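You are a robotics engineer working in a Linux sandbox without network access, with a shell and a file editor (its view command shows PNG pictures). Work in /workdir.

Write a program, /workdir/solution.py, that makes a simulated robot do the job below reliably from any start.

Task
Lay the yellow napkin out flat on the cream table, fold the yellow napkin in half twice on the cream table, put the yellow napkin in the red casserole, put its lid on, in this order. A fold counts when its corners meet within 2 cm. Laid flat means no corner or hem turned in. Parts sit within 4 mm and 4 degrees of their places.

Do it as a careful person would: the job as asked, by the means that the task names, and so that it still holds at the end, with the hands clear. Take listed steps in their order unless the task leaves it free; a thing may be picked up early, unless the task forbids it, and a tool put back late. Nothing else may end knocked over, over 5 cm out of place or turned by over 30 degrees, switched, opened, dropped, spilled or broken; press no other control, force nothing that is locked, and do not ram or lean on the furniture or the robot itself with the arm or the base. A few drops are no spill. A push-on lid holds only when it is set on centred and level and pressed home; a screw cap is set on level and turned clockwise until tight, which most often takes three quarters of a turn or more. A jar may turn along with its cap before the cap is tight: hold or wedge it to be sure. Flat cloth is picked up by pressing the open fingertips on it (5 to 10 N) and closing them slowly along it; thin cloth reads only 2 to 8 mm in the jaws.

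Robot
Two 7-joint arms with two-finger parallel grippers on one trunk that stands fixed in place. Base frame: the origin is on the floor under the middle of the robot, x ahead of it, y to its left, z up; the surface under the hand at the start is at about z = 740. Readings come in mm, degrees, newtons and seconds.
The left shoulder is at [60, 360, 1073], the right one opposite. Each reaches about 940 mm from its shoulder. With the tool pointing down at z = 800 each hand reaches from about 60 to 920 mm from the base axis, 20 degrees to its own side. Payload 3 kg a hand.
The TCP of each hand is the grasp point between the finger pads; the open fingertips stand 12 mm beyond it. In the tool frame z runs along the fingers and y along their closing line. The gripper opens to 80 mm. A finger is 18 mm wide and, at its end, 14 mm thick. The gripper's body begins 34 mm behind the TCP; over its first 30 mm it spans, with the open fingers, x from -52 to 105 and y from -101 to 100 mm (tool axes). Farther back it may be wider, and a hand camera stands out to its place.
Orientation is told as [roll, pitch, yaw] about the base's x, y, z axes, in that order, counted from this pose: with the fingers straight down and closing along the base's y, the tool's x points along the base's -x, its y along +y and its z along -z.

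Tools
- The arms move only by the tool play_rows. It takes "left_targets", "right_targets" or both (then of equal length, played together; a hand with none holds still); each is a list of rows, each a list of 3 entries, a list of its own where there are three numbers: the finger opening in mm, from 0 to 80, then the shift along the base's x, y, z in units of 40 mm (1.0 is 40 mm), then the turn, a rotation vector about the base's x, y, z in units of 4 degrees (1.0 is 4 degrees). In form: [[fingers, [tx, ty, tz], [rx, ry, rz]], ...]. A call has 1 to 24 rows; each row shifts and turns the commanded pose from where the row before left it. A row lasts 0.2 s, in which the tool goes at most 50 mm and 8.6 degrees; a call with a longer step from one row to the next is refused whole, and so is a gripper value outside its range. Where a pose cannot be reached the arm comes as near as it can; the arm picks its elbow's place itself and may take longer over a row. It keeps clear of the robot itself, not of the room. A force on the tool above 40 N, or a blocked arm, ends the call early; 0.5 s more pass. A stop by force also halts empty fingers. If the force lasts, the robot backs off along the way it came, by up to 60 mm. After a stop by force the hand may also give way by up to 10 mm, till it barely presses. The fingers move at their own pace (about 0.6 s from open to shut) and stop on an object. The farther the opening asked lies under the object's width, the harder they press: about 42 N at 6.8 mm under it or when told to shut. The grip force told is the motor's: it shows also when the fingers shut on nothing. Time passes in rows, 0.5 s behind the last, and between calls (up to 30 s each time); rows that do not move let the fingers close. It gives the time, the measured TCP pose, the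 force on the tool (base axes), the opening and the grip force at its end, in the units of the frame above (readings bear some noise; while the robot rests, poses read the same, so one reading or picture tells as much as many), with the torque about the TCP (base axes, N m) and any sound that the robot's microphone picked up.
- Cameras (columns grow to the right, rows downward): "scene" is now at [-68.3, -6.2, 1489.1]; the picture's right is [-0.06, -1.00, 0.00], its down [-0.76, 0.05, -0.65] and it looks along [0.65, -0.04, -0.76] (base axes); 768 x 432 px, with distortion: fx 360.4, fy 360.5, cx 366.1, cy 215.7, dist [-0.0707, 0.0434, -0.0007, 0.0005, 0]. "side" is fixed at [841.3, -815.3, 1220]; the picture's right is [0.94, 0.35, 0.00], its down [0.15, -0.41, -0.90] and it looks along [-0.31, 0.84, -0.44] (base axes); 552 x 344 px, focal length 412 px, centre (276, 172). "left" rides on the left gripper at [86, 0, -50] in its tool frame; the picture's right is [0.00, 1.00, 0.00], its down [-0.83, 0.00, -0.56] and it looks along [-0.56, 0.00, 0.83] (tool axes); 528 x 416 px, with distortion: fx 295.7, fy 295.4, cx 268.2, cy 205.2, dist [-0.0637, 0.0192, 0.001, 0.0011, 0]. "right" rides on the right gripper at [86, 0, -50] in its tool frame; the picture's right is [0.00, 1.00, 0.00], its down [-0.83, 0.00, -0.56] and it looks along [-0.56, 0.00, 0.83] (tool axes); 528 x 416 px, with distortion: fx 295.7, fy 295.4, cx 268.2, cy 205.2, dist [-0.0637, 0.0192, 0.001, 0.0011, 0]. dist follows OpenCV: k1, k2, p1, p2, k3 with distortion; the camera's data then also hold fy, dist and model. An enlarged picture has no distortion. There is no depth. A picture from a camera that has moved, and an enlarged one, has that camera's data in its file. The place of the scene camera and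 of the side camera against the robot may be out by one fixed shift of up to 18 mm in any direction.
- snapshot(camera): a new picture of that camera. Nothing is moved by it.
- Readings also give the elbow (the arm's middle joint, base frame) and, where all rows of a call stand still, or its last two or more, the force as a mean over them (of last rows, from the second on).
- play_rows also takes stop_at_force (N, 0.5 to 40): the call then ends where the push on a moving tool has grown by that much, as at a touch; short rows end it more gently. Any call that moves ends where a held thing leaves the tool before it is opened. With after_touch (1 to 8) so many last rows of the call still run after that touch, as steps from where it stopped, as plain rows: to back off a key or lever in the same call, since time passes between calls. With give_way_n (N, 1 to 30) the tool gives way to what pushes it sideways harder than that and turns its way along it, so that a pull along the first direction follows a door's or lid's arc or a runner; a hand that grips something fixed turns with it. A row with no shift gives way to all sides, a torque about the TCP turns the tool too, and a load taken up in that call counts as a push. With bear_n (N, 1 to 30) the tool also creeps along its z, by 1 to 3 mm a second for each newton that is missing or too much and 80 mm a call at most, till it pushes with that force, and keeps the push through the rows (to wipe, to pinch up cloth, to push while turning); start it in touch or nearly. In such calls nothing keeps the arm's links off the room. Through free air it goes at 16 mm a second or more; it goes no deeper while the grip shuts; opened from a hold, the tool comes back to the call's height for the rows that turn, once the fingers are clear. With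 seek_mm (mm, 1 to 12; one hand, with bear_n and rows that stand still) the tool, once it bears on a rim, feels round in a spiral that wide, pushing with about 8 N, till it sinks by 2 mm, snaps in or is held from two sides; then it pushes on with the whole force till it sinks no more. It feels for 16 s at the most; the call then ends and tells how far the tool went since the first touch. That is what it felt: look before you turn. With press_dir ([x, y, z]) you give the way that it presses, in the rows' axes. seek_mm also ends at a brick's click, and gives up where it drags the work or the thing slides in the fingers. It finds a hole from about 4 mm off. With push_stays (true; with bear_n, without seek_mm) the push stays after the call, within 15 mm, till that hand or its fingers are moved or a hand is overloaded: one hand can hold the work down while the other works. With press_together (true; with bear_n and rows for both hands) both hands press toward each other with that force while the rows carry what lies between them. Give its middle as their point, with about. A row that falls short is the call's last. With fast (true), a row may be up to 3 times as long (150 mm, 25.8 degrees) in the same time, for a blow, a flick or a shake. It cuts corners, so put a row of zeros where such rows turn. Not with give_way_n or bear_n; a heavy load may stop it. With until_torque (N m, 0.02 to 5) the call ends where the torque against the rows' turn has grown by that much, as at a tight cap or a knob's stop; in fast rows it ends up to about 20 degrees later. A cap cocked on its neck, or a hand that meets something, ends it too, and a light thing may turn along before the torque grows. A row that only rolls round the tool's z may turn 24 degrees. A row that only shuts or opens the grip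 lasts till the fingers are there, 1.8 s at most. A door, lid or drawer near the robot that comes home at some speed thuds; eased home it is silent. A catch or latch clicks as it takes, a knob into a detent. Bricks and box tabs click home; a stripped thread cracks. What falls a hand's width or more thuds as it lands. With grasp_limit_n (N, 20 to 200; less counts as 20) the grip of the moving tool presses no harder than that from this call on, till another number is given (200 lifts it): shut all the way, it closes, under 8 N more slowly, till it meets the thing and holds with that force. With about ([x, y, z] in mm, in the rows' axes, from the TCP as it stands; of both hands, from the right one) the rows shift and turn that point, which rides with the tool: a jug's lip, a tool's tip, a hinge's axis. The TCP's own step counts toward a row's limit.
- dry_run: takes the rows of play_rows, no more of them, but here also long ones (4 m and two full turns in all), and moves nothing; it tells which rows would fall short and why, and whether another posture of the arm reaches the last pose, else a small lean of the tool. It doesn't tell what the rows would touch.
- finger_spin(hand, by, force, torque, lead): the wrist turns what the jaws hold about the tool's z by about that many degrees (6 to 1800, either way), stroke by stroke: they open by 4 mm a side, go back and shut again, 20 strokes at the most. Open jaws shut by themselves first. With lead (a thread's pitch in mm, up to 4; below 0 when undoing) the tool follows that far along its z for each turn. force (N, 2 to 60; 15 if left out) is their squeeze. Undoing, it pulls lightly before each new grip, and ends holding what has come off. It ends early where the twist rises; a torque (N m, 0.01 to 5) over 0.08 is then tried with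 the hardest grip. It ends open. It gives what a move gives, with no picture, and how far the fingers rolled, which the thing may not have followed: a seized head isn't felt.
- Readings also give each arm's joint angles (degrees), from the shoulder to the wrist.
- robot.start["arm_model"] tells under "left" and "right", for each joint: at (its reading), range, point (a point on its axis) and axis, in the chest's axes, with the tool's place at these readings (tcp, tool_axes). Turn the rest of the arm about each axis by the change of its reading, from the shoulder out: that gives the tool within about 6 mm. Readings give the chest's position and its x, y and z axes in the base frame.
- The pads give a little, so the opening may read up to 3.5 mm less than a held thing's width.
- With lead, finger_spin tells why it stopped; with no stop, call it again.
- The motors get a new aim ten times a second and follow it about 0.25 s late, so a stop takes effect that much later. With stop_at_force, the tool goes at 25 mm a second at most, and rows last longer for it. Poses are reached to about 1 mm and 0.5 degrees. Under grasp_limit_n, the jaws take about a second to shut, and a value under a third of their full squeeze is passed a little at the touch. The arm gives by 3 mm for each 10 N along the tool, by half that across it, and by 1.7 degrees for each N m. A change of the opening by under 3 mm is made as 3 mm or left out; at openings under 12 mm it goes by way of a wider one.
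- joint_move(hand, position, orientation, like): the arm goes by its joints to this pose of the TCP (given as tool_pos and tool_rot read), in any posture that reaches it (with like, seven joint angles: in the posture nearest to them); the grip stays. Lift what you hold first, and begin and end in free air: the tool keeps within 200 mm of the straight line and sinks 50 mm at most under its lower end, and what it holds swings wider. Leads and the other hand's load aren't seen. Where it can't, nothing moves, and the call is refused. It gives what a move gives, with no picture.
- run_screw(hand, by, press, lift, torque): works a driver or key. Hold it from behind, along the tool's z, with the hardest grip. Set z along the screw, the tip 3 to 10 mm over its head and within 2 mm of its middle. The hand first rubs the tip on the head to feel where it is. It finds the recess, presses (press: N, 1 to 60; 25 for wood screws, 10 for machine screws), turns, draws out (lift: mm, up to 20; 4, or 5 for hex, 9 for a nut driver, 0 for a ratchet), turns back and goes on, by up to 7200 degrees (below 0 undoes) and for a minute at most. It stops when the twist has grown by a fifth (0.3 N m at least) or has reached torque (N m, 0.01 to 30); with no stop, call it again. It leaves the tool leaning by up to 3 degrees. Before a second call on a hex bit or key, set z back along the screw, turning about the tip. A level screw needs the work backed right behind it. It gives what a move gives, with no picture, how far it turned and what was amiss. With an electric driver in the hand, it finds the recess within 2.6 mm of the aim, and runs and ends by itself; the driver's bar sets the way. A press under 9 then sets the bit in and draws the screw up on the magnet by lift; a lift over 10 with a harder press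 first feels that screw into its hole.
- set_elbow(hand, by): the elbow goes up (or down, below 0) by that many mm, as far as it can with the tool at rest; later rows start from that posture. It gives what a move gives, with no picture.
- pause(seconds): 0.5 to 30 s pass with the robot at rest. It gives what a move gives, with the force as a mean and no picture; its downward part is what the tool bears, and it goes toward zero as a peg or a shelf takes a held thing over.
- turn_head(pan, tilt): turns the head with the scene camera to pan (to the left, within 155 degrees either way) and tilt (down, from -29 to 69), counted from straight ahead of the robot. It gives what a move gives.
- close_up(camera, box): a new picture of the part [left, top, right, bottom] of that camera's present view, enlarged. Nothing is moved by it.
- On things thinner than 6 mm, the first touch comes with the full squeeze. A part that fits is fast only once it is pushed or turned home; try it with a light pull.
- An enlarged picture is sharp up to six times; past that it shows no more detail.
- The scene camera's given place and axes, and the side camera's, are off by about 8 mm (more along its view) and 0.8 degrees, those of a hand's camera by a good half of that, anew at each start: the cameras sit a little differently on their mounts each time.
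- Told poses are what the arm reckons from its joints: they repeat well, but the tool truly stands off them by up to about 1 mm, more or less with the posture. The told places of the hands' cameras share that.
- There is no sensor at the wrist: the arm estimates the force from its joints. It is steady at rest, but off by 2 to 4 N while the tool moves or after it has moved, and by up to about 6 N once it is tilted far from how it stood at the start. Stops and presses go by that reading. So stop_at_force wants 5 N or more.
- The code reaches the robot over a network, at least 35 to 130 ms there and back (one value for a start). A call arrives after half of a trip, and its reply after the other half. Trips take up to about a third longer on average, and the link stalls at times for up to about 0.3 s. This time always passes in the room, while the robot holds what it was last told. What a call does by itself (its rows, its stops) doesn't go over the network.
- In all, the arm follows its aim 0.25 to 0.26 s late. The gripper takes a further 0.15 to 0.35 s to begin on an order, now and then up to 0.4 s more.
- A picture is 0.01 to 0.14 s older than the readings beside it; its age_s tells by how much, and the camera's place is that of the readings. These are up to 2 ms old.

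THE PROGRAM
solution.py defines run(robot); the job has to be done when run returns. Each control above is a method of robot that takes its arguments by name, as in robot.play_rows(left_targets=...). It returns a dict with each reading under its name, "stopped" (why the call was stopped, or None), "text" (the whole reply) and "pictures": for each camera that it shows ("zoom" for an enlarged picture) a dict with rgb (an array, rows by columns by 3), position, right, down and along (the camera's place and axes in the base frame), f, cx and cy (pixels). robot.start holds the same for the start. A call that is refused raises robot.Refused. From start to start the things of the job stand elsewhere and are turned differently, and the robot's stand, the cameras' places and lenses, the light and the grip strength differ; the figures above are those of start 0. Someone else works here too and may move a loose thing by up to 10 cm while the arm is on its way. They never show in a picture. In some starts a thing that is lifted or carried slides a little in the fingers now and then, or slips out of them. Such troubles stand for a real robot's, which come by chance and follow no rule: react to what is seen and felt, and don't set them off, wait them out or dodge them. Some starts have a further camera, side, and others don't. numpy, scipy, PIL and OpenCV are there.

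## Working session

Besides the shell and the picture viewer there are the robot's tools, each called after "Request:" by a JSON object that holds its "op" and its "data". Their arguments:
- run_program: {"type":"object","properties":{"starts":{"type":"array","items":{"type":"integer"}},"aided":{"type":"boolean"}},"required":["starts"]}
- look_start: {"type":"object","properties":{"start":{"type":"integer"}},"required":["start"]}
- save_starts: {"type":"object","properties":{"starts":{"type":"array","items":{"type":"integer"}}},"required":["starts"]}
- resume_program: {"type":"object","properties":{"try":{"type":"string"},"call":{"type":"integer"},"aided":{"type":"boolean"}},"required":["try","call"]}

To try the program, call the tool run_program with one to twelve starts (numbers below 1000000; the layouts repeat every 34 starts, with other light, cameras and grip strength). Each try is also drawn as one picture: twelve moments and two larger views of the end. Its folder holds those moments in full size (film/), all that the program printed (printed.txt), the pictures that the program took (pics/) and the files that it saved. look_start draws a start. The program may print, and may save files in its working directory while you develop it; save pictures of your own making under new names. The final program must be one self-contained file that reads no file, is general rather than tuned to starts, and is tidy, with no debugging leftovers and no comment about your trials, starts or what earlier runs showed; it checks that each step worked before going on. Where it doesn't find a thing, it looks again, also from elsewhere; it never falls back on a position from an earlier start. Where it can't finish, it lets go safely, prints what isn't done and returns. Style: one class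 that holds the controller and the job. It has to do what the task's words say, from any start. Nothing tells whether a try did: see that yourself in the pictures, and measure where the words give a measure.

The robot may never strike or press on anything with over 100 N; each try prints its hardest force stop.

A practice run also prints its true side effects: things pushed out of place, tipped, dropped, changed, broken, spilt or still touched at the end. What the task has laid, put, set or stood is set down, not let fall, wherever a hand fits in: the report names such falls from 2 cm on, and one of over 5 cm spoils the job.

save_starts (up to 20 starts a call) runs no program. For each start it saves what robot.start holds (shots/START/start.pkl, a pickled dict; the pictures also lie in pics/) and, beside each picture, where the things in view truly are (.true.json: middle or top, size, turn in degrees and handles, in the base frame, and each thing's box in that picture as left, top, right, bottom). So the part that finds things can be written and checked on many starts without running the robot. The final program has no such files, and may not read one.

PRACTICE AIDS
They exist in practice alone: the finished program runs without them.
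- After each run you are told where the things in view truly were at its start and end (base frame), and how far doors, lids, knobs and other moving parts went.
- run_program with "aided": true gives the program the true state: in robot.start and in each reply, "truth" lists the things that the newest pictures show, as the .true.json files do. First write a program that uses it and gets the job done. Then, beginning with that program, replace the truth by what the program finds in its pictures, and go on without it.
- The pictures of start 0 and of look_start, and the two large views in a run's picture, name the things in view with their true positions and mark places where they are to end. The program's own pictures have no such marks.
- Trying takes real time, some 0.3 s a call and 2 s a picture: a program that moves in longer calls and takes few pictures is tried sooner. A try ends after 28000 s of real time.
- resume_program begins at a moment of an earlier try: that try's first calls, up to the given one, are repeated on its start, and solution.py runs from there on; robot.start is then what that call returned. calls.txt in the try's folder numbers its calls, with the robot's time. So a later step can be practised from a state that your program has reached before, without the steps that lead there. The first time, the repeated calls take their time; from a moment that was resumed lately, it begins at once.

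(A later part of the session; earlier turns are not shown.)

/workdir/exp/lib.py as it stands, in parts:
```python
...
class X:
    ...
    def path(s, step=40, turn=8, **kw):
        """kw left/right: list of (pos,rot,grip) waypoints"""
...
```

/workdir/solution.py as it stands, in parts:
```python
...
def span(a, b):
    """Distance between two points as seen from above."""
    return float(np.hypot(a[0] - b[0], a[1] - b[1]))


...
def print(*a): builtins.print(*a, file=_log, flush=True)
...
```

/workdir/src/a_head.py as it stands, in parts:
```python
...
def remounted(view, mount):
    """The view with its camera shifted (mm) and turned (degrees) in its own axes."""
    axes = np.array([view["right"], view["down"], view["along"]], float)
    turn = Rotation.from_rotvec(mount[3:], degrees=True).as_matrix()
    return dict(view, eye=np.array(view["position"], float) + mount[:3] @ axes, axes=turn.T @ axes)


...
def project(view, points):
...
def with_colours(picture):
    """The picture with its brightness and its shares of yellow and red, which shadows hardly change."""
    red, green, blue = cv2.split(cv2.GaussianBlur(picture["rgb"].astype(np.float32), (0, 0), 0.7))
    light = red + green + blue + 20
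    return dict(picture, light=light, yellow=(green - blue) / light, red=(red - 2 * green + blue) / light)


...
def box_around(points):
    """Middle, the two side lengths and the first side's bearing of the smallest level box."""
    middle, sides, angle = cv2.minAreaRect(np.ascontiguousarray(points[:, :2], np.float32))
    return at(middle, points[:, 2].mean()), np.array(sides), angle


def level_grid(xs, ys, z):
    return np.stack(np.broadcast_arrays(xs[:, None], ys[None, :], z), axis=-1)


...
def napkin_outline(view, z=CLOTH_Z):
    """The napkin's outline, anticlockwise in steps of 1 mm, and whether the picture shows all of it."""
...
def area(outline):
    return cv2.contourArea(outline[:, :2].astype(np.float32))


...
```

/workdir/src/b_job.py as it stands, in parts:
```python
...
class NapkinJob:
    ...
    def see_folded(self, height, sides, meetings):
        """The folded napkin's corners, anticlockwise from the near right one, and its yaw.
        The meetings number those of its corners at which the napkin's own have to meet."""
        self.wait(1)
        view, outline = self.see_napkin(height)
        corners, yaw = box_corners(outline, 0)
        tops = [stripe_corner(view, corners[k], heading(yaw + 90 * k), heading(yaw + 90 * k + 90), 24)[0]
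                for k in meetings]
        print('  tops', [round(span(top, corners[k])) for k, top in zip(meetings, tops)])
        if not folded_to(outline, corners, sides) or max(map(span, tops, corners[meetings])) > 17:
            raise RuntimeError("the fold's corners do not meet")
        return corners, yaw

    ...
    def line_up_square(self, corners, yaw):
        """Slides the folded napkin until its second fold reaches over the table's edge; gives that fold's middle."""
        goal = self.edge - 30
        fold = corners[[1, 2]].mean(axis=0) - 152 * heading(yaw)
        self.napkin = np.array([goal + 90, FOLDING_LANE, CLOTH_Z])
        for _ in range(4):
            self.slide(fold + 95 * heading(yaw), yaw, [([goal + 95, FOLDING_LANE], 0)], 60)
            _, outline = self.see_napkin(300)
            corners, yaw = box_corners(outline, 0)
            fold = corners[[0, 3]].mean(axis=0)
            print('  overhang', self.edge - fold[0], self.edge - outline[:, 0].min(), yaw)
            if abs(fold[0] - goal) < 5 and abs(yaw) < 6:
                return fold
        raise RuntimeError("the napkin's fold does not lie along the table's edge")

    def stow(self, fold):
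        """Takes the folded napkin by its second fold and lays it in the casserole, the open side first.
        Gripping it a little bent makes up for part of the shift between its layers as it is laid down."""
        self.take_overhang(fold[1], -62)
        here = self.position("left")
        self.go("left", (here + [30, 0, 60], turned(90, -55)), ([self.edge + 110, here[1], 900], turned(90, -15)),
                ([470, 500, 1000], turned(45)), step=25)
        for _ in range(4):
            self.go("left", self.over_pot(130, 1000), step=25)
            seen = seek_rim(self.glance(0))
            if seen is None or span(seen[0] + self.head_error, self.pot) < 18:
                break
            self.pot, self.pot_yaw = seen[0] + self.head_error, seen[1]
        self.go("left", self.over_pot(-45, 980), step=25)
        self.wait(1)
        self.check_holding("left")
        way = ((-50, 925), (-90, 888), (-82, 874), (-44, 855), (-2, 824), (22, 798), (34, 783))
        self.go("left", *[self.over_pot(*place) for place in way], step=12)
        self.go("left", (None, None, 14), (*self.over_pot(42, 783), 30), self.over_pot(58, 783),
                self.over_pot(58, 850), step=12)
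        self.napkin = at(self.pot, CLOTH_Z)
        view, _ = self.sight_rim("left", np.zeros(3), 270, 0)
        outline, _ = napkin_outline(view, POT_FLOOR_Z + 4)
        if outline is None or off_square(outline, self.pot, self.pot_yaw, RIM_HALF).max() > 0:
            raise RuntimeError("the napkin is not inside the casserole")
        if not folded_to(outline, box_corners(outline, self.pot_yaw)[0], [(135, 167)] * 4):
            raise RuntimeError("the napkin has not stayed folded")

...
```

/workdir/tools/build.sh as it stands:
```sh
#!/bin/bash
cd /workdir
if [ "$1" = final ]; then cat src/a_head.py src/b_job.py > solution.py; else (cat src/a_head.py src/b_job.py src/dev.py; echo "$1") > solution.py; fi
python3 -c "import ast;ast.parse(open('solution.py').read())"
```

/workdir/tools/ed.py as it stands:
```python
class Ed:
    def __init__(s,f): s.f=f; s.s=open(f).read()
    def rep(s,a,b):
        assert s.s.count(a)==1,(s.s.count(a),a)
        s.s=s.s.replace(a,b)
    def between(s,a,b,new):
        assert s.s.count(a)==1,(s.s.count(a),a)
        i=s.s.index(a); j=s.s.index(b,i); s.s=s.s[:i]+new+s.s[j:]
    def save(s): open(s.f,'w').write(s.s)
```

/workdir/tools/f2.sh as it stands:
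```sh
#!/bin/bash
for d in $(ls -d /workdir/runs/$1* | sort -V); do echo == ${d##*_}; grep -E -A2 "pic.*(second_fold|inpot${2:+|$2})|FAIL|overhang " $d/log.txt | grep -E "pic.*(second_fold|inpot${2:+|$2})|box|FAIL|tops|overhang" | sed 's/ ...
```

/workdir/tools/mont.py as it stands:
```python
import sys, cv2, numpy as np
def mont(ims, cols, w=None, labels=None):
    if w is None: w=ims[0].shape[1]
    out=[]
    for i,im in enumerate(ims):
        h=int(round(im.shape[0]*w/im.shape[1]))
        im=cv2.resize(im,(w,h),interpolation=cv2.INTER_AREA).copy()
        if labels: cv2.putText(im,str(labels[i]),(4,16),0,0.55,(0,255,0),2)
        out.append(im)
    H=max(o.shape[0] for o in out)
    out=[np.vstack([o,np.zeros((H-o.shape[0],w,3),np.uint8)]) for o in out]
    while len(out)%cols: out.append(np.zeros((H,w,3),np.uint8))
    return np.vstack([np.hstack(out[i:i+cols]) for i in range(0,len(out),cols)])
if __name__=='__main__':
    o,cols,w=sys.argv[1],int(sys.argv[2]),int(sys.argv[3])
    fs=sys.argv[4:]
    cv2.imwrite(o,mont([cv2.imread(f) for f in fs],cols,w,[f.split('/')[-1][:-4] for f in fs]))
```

```bash
cd /workdir; d=$(ls -d runs/* | sort -V | tail -1); tail -n +3 $d/log.txt | sed 's/np.float64//g' | cut -c1-200
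```

```text
  pic 1 call 3 DEV open 0.52 top 756 pair 8 all 298 oc [[360, 250, 741], [363, 257, 742], [364, 547, 742], [359, 548, 741]]
  box [[360, 247], [508, 255], [509, 558], [362, 549]] [148. 303. 147. 302.] 0.976
  tops [13, 3]
  pic 2 call 11 line_up_strip open 0.49 top 755 pair 8 all 286 oc [[515, 614, 741], [508, 617, 742], [230, 615, 719], [231, 611, 716]]
  box [[519, 613], [510, 761], [246, 759], [244, 611]] [148. 264. 148. 275.] 0.975
line_up_strip 11 248  
take_overhang 15 260  gaps 2.3 80.0 L [233.4 655.6 745.6] R [ 430.  -479.5 1059.7]
  pic 3 call 21 second_fold open 0.28 top 764 pair 14 all 19 oc [[515, 613, 741], [508, 616, 742], [511, 618, 742], [497, 608, 744]]
  box [[365, 603], [518, 608], [515, 762], [364, 758]] [153. 154. 151. 154.] 0.945
  tops [18]
FAIL second_fold 21 279 RuntimeError("the fold's corners do not meet")
EXC .second_fold(*s.line_up_strip(strip))))
                             ~~~~~~~~~~~~~^^^^^^^^^^^^^^^^^^^^^^^^^
  File "solution.py", line 1225, in wrapped
    try: r = inner(s, *a, **k)
             ~~~~~^^^^^^^^^^^^
  File "solution.py", line 1014, in second_fold
    corners, yaw = self.see_folded(280, [(132, 156), (138, 161), (136, 164), (138, 174)], [1])
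                   ~~~~~~~~~~~~~~~^^^^^^^^^^^^^^^^^^^^^^^^^^^^^^^^^^^^^^^^^^^^^^^^^^^^^^^^^^^^
  File "solution.py", line 948, in see_folded
    raise RuntimeError("the fold's corners do not meet")
RuntimeError: the fold's corners do not meet
```

```bash
cd /workdir; python3 - <<'E'
import sys; sys.path.insert(0,'tools')
from ed import Ed
e=Ed('src/b_job.py')
e.rep("""        print('  tops', [round(span(top, corners[k])) for k, top in zip(meetings, tops)])
""","")
e.rep("""            print('  overhang', self.edge - fold[0], self.edge - outline[:, 0].min(), yaw)
""","")
e.rep("[(135, 167)] * 4","[(135, 161)] * 4")
e.save()
E
tools/build.sh final; awk 'length>120{print FILENAME": "FNR": "length}' solution.py; grep -n "print\|open(\|truth" solution.py; python3 -m pyflakes solution.py 2>&1 | head; cp solution.py exp/final_139.py
cat > tools/endchk.py <<'E'
import sys,re,glob,numpy as np
for run in sys.argv[1:]:
    for d in sorted(glob.glob(f'runs/{run}_*')):
        print(d[5:], open(d+'/printed.txt').read().strip().replace('\n',' | ')[:600])
E
```

```text
755:            footprint = level_grid(np.linspace(-105, 52, 8), np.linspace(-101, 101, 9), 0)
756:            body = point + footprint @ turned(yaw).as_matrix().T
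1134:                print(f"Trying the lid again: {trouble}")
1158:                print(f"Starting over with the napkin: {trouble}.")
1167:            print("The napkin lies folded in the casserole and the lid is on.")
1169:            print(f"Stopped, as {trouble}. Not done: {', '.join(STEPS[self.steps_done:])}.")
python3.13: No module named pyflakes
```

Request:
{"op": "run_program", "data": {"starts": [188,189,190,191,192,193,194,195,196,197,198,199]}}

```text
start 188: the program ran to its end; ended at 402 s after 196 calls; force stops 0; side effects: none; picture: runs/139_start188/film.png
truly, at the start (base frame, mm): yellow napkin middle [714.0, -292.0, 746.0], its own corners [[639.0, -286.0, 741.0], [533.0, -378.0, 741.0], [723.0, -228.0, 743.0], [912.0, -239.0, 749.0]], 54% lying open; cream table top [647.0, 345.0, 740.0], turned -90.0 degrees; hot box top [415.0, -20.0, 748.0], turned -90.0 degrees; red casserole lid middle [707.0, 17.0, 763.0], turned 179.0 degrees; red casserole middle [415.0, -20.0, 775.0], turned -90.0 degrees
truly, at the end (base frame, mm): yellow napkin middle [414.0, -17.0, 752.0], its own corners [[343.0, -81.0, 749.0], [351.0, -88.0, 749.0], [355.0, -93.0, 750.0], [345.0, -90.0, 752.0]], 27% lying open; cream table top [647.0, 345.0, 740.0], turned -90.0 degrees; hot box top [415.0, -20.0, 748.0], turned -90.0 degrees; red casserole lid middle [416.0, -20.0, 824.0], turned -180.0 degrees
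Trying the lid again: stopped in row 4 (right hand): the held thing left the tool; the commanded pose is now the measured one
Trying the lid again: the knob is not in the fingers
Trying the lid again: stopped in row 6 (right hand): the held thing left the tool; the commanded pose is now the measured one
The napkin lies folded in the casserole and the lid is on.

start 189: the program ran to its end; ended at 393 s after 207 calls; force stops 0; side effects: none; picture: runs/139_start189/film.png
truly, at the start (base frame, mm): yellow napkin middle [650.0, -206.0, 746.0], its own corners [[580.0, -203.0, 741.0], [462.0, -276.0, 741.0], [662.0, -143.0, 743.0], [852.0, -167.0, 749.0]], 54% lying open; cream table top [647.0, 445.0, 740.0], turned -90.0 degrees; hot box top [415.0, 80.0, 748.0], turned -90.0 degrees; red casserole lid middle [795.0, 153.0, 763.0], turned 128.0 degrees; red casserole middle [415.0, 80.0, 775.0], turned -90.0 degrees
truly, at the end (base frame, mm): yellow napkin middle [413.0, 87.0, 755.0], its own corners [[350.0, 23.0, 749.0], [357.0, 18.0, 749.0], [353.0, 6.0, 749.0], [342.0, 14.0, 754.0]], 27% lying open; cream table top [647.0, 445.0, 740.0], turned -90.0 degrees; red casserole lid middle [417.0, 79.0, 824.0], turned 89.0 degrees
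Trying the lid again: the knob is not in the fingers
Trying the lid again: stopped in row 4 (left hand): the held thing left the tool; the commanded pose is now the measured one
Trying the lid again: stopped in row 5 (left hand): the held thing left the tool; the commanded pose is now the measured one
The napkin lies folded in the casserole and the lid is on.

start 190: the program ran to its end; ended at 406 s after 190 calls; force stops 0; side effects: none; picture: runs/139_start190/film.png
truly, at the start (base frame, mm): yellow napkin middle [664.0, -279.0, 746.0], its own corners [[581.0, -280.0, 741.0], [495.0, -388.0, 743.0], [684.0, -218.0, 742.0], [849.0, -195.0, 752.0]], 56% lying open; cream table top [647.0, 345.0, 740.0], turned -90.0 degrees; hot box top [415.0, -20.0, 748.0], turned -90.0 degrees; red casserole lid middle [751.0, 80.0, 763.0], turned -31.0 degrees; red casserole middle [415.0, -20.0, 775.0], turned -90.0 degrees
truly, at the end (base frame, mm): yellow napkin middle [414.0, -22.0, 753.0], its own corners [[339.0, -81.0, 749.0], [340.0, -87.0, 749.0], [351.0, -94.0, 751.0], [345.0, -91.0, 752.0]], 27% lying open; cream table top [647.0, 345.0, 740.0], turned -90.0 degrees; red casserole lid middle [416.0, -20.0, 824.0], turned 0.0 degrees
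The napkin lies folded in the casserole and the lid is on.

start 191: the program ran to its end; ended at 340 s after 168 calls; force stops 0; side effects: none; picture: runs/139_start191/film.png
truly, at the start (base frame, mm): yellow napkin middle [694.0, -236.0, 746.0], its own corners [[625.0, -239.0, 741.0], [523.0, -341.0, 742.0], [701.0, -169.0, 747.0], [887.0, -166.0, 749.0]], 54% lying open; cream table top [647.0, 395.0, 740.0], turned -90.0 degrees; hot box top [415.0, 30.0, 748.0], turned -90.0 degrees; red casserole lid middle [719.0, 99.0, 763.0], turned 153.0 degrees; red casserole middle [415.0, 30.0, 775.0], turned -90.0 degrees
truly, at the end (base frame, mm): yellow napkin middle [418.0, 25.0, 752.0], its own corners [[344.0, -36.0, 749.0], [349.0, -45.0, 749.0], [354.0, -46.0, 749.0], [348.0, -46.0, 751.0]], 27% lying open; cream table top [647.0, 395.0, 740.0], turned -90.0 degrees; red casserole lid middle [417.0, 30.0, 824.0], turned 180.0 degrees
Trying the lid again: the knob is not in the fingers
The napkin lies folded in the casserole and the lid is on.

start 192: the program ran to its end; ended at 333 s after 159 calls; force stops 0; side effects: none; picture: runs/139_start192/film.png
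truly, at the start (base frame, mm): yellow napkin middle [732.0, -226.0, 746.0], its own corners [[667.0, -249.0, 741.0], [575.0, -351.0, 742.0], [735.0, -163.0, 743.0], [906.0, -119.0, 749.0]], 55% lying open; cream table top [697.0, 395.0, 740.0], turned -90.0 degrees; hot box top [465.0, 30.0, 748.0], turned -90.0 degrees; red casserole lid middle [819.0, 113.0, 763.0], turned 107.0 degrees; red casserole middle [465.0, 30.0, 775.0], turned -90.0 degrees
truly, at the end (base frame, mm): yellow napkin middle [469.0, 27.0, 752.0], its own corners [[399.0, -35.0, 749.0], [407.0, -43.0, 749.0], [404.0, -44.0, 750.0], [399.0, -45.0, 752.0]], 28% lying open; cream table top [697.0, 395.0, 740.0], turned -90.0 degrees; red casserole lid middle [465.0, 29.0, 824.0], turned 89.0 degrees
The napkin lies folded in the casserole and the lid is on.

start 193: the program ran to its end; ended at 370 s after 174 calls; force stops 0; side effects: none; picture: runs/139_start193/film.png
truly, at the start (base frame, mm): yellow napkin middle [615.0, -297.0, 746.0], its own corners [[543.0, -300.0, 741.0], [441.0, -396.0, 743.0], [624.0, -232.0, 748.0], [809.0, -232.0, 749.0]], 53% lying open; cream table top [647.0, 295.0, 740.0], turned -90.0 degrees; hot box top [415.0, -70.0, 748.0], turned -90.0 degrees; red casserole lid middle [707.0, 50.0, 763.0], turned -16.0 degrees; red casserole middle [415.0, -70.0, 775.0], turned -90.0 degrees
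truly, at the end (base frame, mm): yellow napkin middle [416.0, -67.0, 752.0], its own corners [[347.0, -132.0, 749.0], [353.0, -135.0, 749.0], [361.0, -149.0, 750.0], [345.0, -141.0, 752.0]], 28% lying open; cream table top [647.0, 295.0, 740.0], turned -90.0 degrees; red casserole lid middle [416.0, -70.0, 824.0], turned -1.0 degrees
The napkin lies folded in the casserole and the lid is on.

start 194: the program ran to its end; ended at 1809 s after 835 calls; force stops 0; side effects: none; picture: runs/139_start194/film.png
truly, at the start (base frame, mm): yellow napkin middle [662.0, -316.0, 746.0], its own corners [[588.0, -314.0, 741.0], [484.0, -407.0, 741.0], [669.0, -252.0, 743.0], [859.0, -259.0, 749.0]], 53% lying open; cream table top [647.0, 345.0, 740.0], turned -90.0 degrees; hot box top [415.0, -20.0, 748.0], turned -90.0 degrees; red casserole lid middle [715.0, 78.0, 763.0], turned -143.0 degrees; red casserole middle [415.0, -20.0, 775.0], turned -90.0 degrees
truly, at the end (base frame, mm): yellow napkin middle [445.0, 684.0, 746.0], its own corners [[511.0, 614.0, 742.0], [521.0, 616.0, 742.0], [519.0, 616.0, 741.0], [510.0, 619.0, 743.0]], 28% lying open; cream table top [647.0, 345.0, 740.0], turned -90.0 degrees; hot box top [415.0, -20.0, 748.0], turned -90.0 degrees; red casserole lid middle [715.0, 78.0, 763.0], turned -143.0 degrees
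Starting over with the napkin: the fold's corners do not meet.
Starting over with the napkin: the upper half reaches past the lower one.
Starting over with the napkin: the napkin does not lie flat.
Starting over with the napkin: the fold's corners do not meet.
Starting over with the napkin: the napkin does not lie flat.
Starting over with the napkin: the napkin does not lie flat.
Starting over with the napkin: the fold's corners do not meet.
Starting over with the napkin: the fold's corners do not meet.
Stopped, as too many tries went wrong. Not done: the second fold, putting it in the casserole, the lid.

start 195: the program ran to its end; ended at 370 s after 174 calls; force stops 0; side effects: none; picture: runs/139_start195/film.png
truly, at the start (base frame, mm): yellow napkin middle [592.0, -322.0, 746.0], its own corners [[514.0, -317.0, 741.0], [412.0, -409.0, 742.0], [607.0, -266.0, 742.0], [786.0, -259.0, 751.0]], 55% lying open; cream table top [647.0, 295.0, 740.0], turned -90.0 degrees; hot box top [415.0, -70.0, 748.0], turned -90.0 degrees; red casserole lid middle [765.0, 23.0, 763.0], turned -116.0 degrees; red casserole middle [415.0, -70.0, 775.0], turned -90.0 degrees
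truly, at the end (base frame, mm): yellow napkin middle [417.0, -73.0, 752.0], its own corners [[345.0, -136.0, 749.0], [354.0, -143.0, 749.0], [355.0, -144.0, 750.0], [348.0, -146.0, 752.0]], 27% lying open; cream table top [647.0, 295.0, 740.0], turned -90.0 degrees; red casserole lid middle [417.0, -70.0, 824.0], turned -90.0 degrees
Trying the lid again: the fingers did not get round the knob
The napkin lies folded in the casserole and the lid is on.

start 196: the program ran to its end; ended at 2052 s after 992 calls; force stops 0; side effects: none; picture: runs/139_start196/film.png
truly, at the start (base frame, mm): yellow napkin middle [703.0, -290.0, 746.0], its own corners [[626.0, -291.0, 741.0], [526.0, -385.0, 744.0], [720.0, -225.0, 754.0], [898.0, -235.0, 751.0]], 52% lying open; cream table top [647.0, 345.0, 740.0], turned -90.0 degrees; hot box top [415.0, -20.0, 748.0], turned -90.0 degrees; red casserole lid middle [793.0, 101.0, 763.0], turned -105.0 degrees; red casserole middle [415.0, -20.0, 775.0], turned -90.0 degrees
truly, at the end (base frame, mm): yellow napkin middle [417.0, -13.0, 754.0], its own corners [[329.0, -69.0, 749.0], [357.0, -82.0, 759.0], [361.0, -94.0, 756.0], [357.0, -88.0, 749.0]], 27% lying open; cream table top [647.0, 345.0, 740.0], turned -90.0 degrees; hot box top [415.0, -20.0, 748.0], turned -90.0 degrees; red casserole lid middle [793.0, 101.0, 763.0], turned -105.0 degrees
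Starting over with the napkin: the napkin does not lie flat.
Starting over with the napkin: the fold's corners do not meet.
Starting over with the napkin: the fold's corners do not meet.
Starting over with the napkin: the napkin does not open.
Starting over with the napkin: the napkin does not lie flat.
Starting over with the napkin: the napkin does not lie flat.
Starting over with the napkin: the fold's corners do not meet.
Starting over with the napkin: the napkin has not stayed folded.
Stopped, as too many tries went wrong. Not done: putting it in the casserole, the lid.

start 197: the program ran to its end; ended at 363 s after 187 calls; force stops 0; side effects: none; picture: runs/139_start197/film.png
truly, at the start (base frame, mm): yellow napkin middle [718.0, -346.0, 746.0], its own corners [[643.0, -335.0, 741.0], [536.0, -429.0, 741.0], [720.0, -280.0, 744.0], [919.0, -304.0, 750.0]], 52% lying open; cream table top [697.0, 295.0, 740.0], turned -90.0 degrees; hot box top [465.0, -70.0, 748.0], turned -90.0 degrees; red casserole lid middle [784.0, -72.0, 763.0], turned -146.0 degrees; red casserole middle [465.0, -70.0, 775.0], turned -90.0 degrees
truly, at the end (base frame, mm): yellow napkin middle [468.0, -71.0, 752.0], its own corners [[395.0, -135.0, 749.0], [403.0, -142.0, 749.0], [407.0, -144.0, 750.0], [399.0, -145.0, 752.0]], 28% lying open; cream table top [697.0, 295.0, 740.0], turned -90.0 degrees; hot box top [465.0, -70.0, 748.0], turned -90.0 degrees; red casserole lid middle [467.0, -69.0, 824.0], turned -180.0 degrees
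Trying the lid again: the knob is not in the fingers
Trying the lid again: stopped in row 6 (right hand): the held thing left the tool; the commanded pose is now the measured one
The napkin lies folded in the casserole and the lid is on.

start 198: the program ran to its end; ended at 339 s after 165 calls; force stops 0; side effects: none; picture: runs/139_start198/film.png
truly, at the start (base frame, mm): yellow napkin middle [594.0, -200.0, 746.0], its own corners [[525.0, -214.0, 741.0], [438.0, -328.0, 744.0], [596.0, -132.0, 749.0], [773.0, -102.0, 749.0]], 54% lying open; cream table top [647.0, 445.0, 740.0], turned -90.0 degrees; hot box top [415.0, 80.0, 748.0], turned -90.0 degrees; red casserole lid middle [725.0, 94.0, 763.0], turned -12.0 degrees; red casserole middle [415.0, 80.0, 775.0], turned -90.0 degrees
truly, at the end (base frame, mm): yellow napkin middle [417.0, 77.0, 752.0], its own corners [[343.0, 14.0, 749.0], [350.0, 8.0, 749.0], [347.0, 8.0, 750.0], [345.0, 6.0, 752.0]], 27% lying open; cream table top [647.0, 445.0, 740.0], turned -90.0 degrees; hot box top [416.0, 77.0, 748.0], turned -91.0 degrees; red casserole lid middle [418.0, 76.0, 824.0], turned -1.0 degrees
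The napkin lies folded in the casserole and the lid is on.

start 199: the program ran to its end; ended at 343 s after 158 calls; force stops 0; side effects: none; picture: runs/139_start199/film.png
truly, at the start (base frame, mm): yellow napkin middle [631.0, -338.0, 746.0], its own corners [[557.0, -325.0, 741.0], [437.0, -385.0, 742.0], [657.0, -279.0, 744.0], [834.0, -319.0, 751.0]], 53% lying open; cream table top [647.0, 295.0, 740.0], turned -90.0 degrees; hot box top [415.0, -70.0, 748.0], turned -90.0 degrees; red casserole lid middle [738.0, -52.0, 763.0], turned -50.0 degrees; red casserole middle [415.0, -70.0, 775.0], turned -90.0 degrees
truly, at the end (base frame, mm): yellow napkin middle [415.0, -70.0, 752.0], its own corners [[343.0, -132.0, 749.0], [352.0, -140.0, 749.0], [354.0, -144.0, 750.0], [347.0, -145.0, 752.0]], 27% lying open; cream table top [647.0, 295.0, 740.0], turned -90.0 degrees; hot box top [415.0, -70.0, 748.0], turned -90.0 degrees; red casserole lid middle [416.0, -71.0, 824.0], turned -90.0 degrees
The napkin lies folded in the casserole and the lid is on.
```

```bash
cd /workdir; cat > tools/seq.py <<'E'
# seq.py rundir : top views from the left hand's camera of the napkin on the table
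import sys,glob,json; sys.path.insert(0,'/workdir/tools')
exec(open('/workdir/src/a_head.py').read())
from mont import mont
def load(f):
    j=json.load(open(f[:-4]+'.json')); j['rgb']=cv2.imread(f)[...,::-1]
    return remounted(with_colours(j),np.zeros(6))
def top(v,o,half=200,n=300):
    c=box_around(o)[0]; g=np.linspace(half,-half,n); uv=project(v,level_grid(c[0]+g,c[1]+g,742.)).astype(np.float32)
    return cv2.remap(np.ascontiguousarray(v['rgb'][...,::-1]),uv[...,0],uv[...,1],cv2.INTER_CUBIC)
if __name__=='__main__':
    d=sys.argv[1]; ims=[]; names=[]
    for f in sorted(glob.glob(d+'/pics/*_left.png'),key=lambda f:int(f.split('/')[-1].split('_')[0])):
        v=load(f)
        if v['along'][2]>-0.8: continue
        o,w=napkin_outline(v)
        if o is None or not w or area(o)<15000: continue
        h=v['eye'][2]-742
        ims.append(top(v,o)); names.append(f.split('/')[-1][:-9]+f' h{h:.0f}')
    a,b=int(sys.argv[2]),int(sys.argv[3])
    print(len(ims)); cv2.imwrite(sys.argv[4],mont(ims[a:b],7,270,names[a:b]))
E
python3 tools/seq.py runs/139_start194 0 49 view/m0.png; python3 tools/seq.py runs/139_start196 0 49 view/m1.png
```

```text
47
46
```

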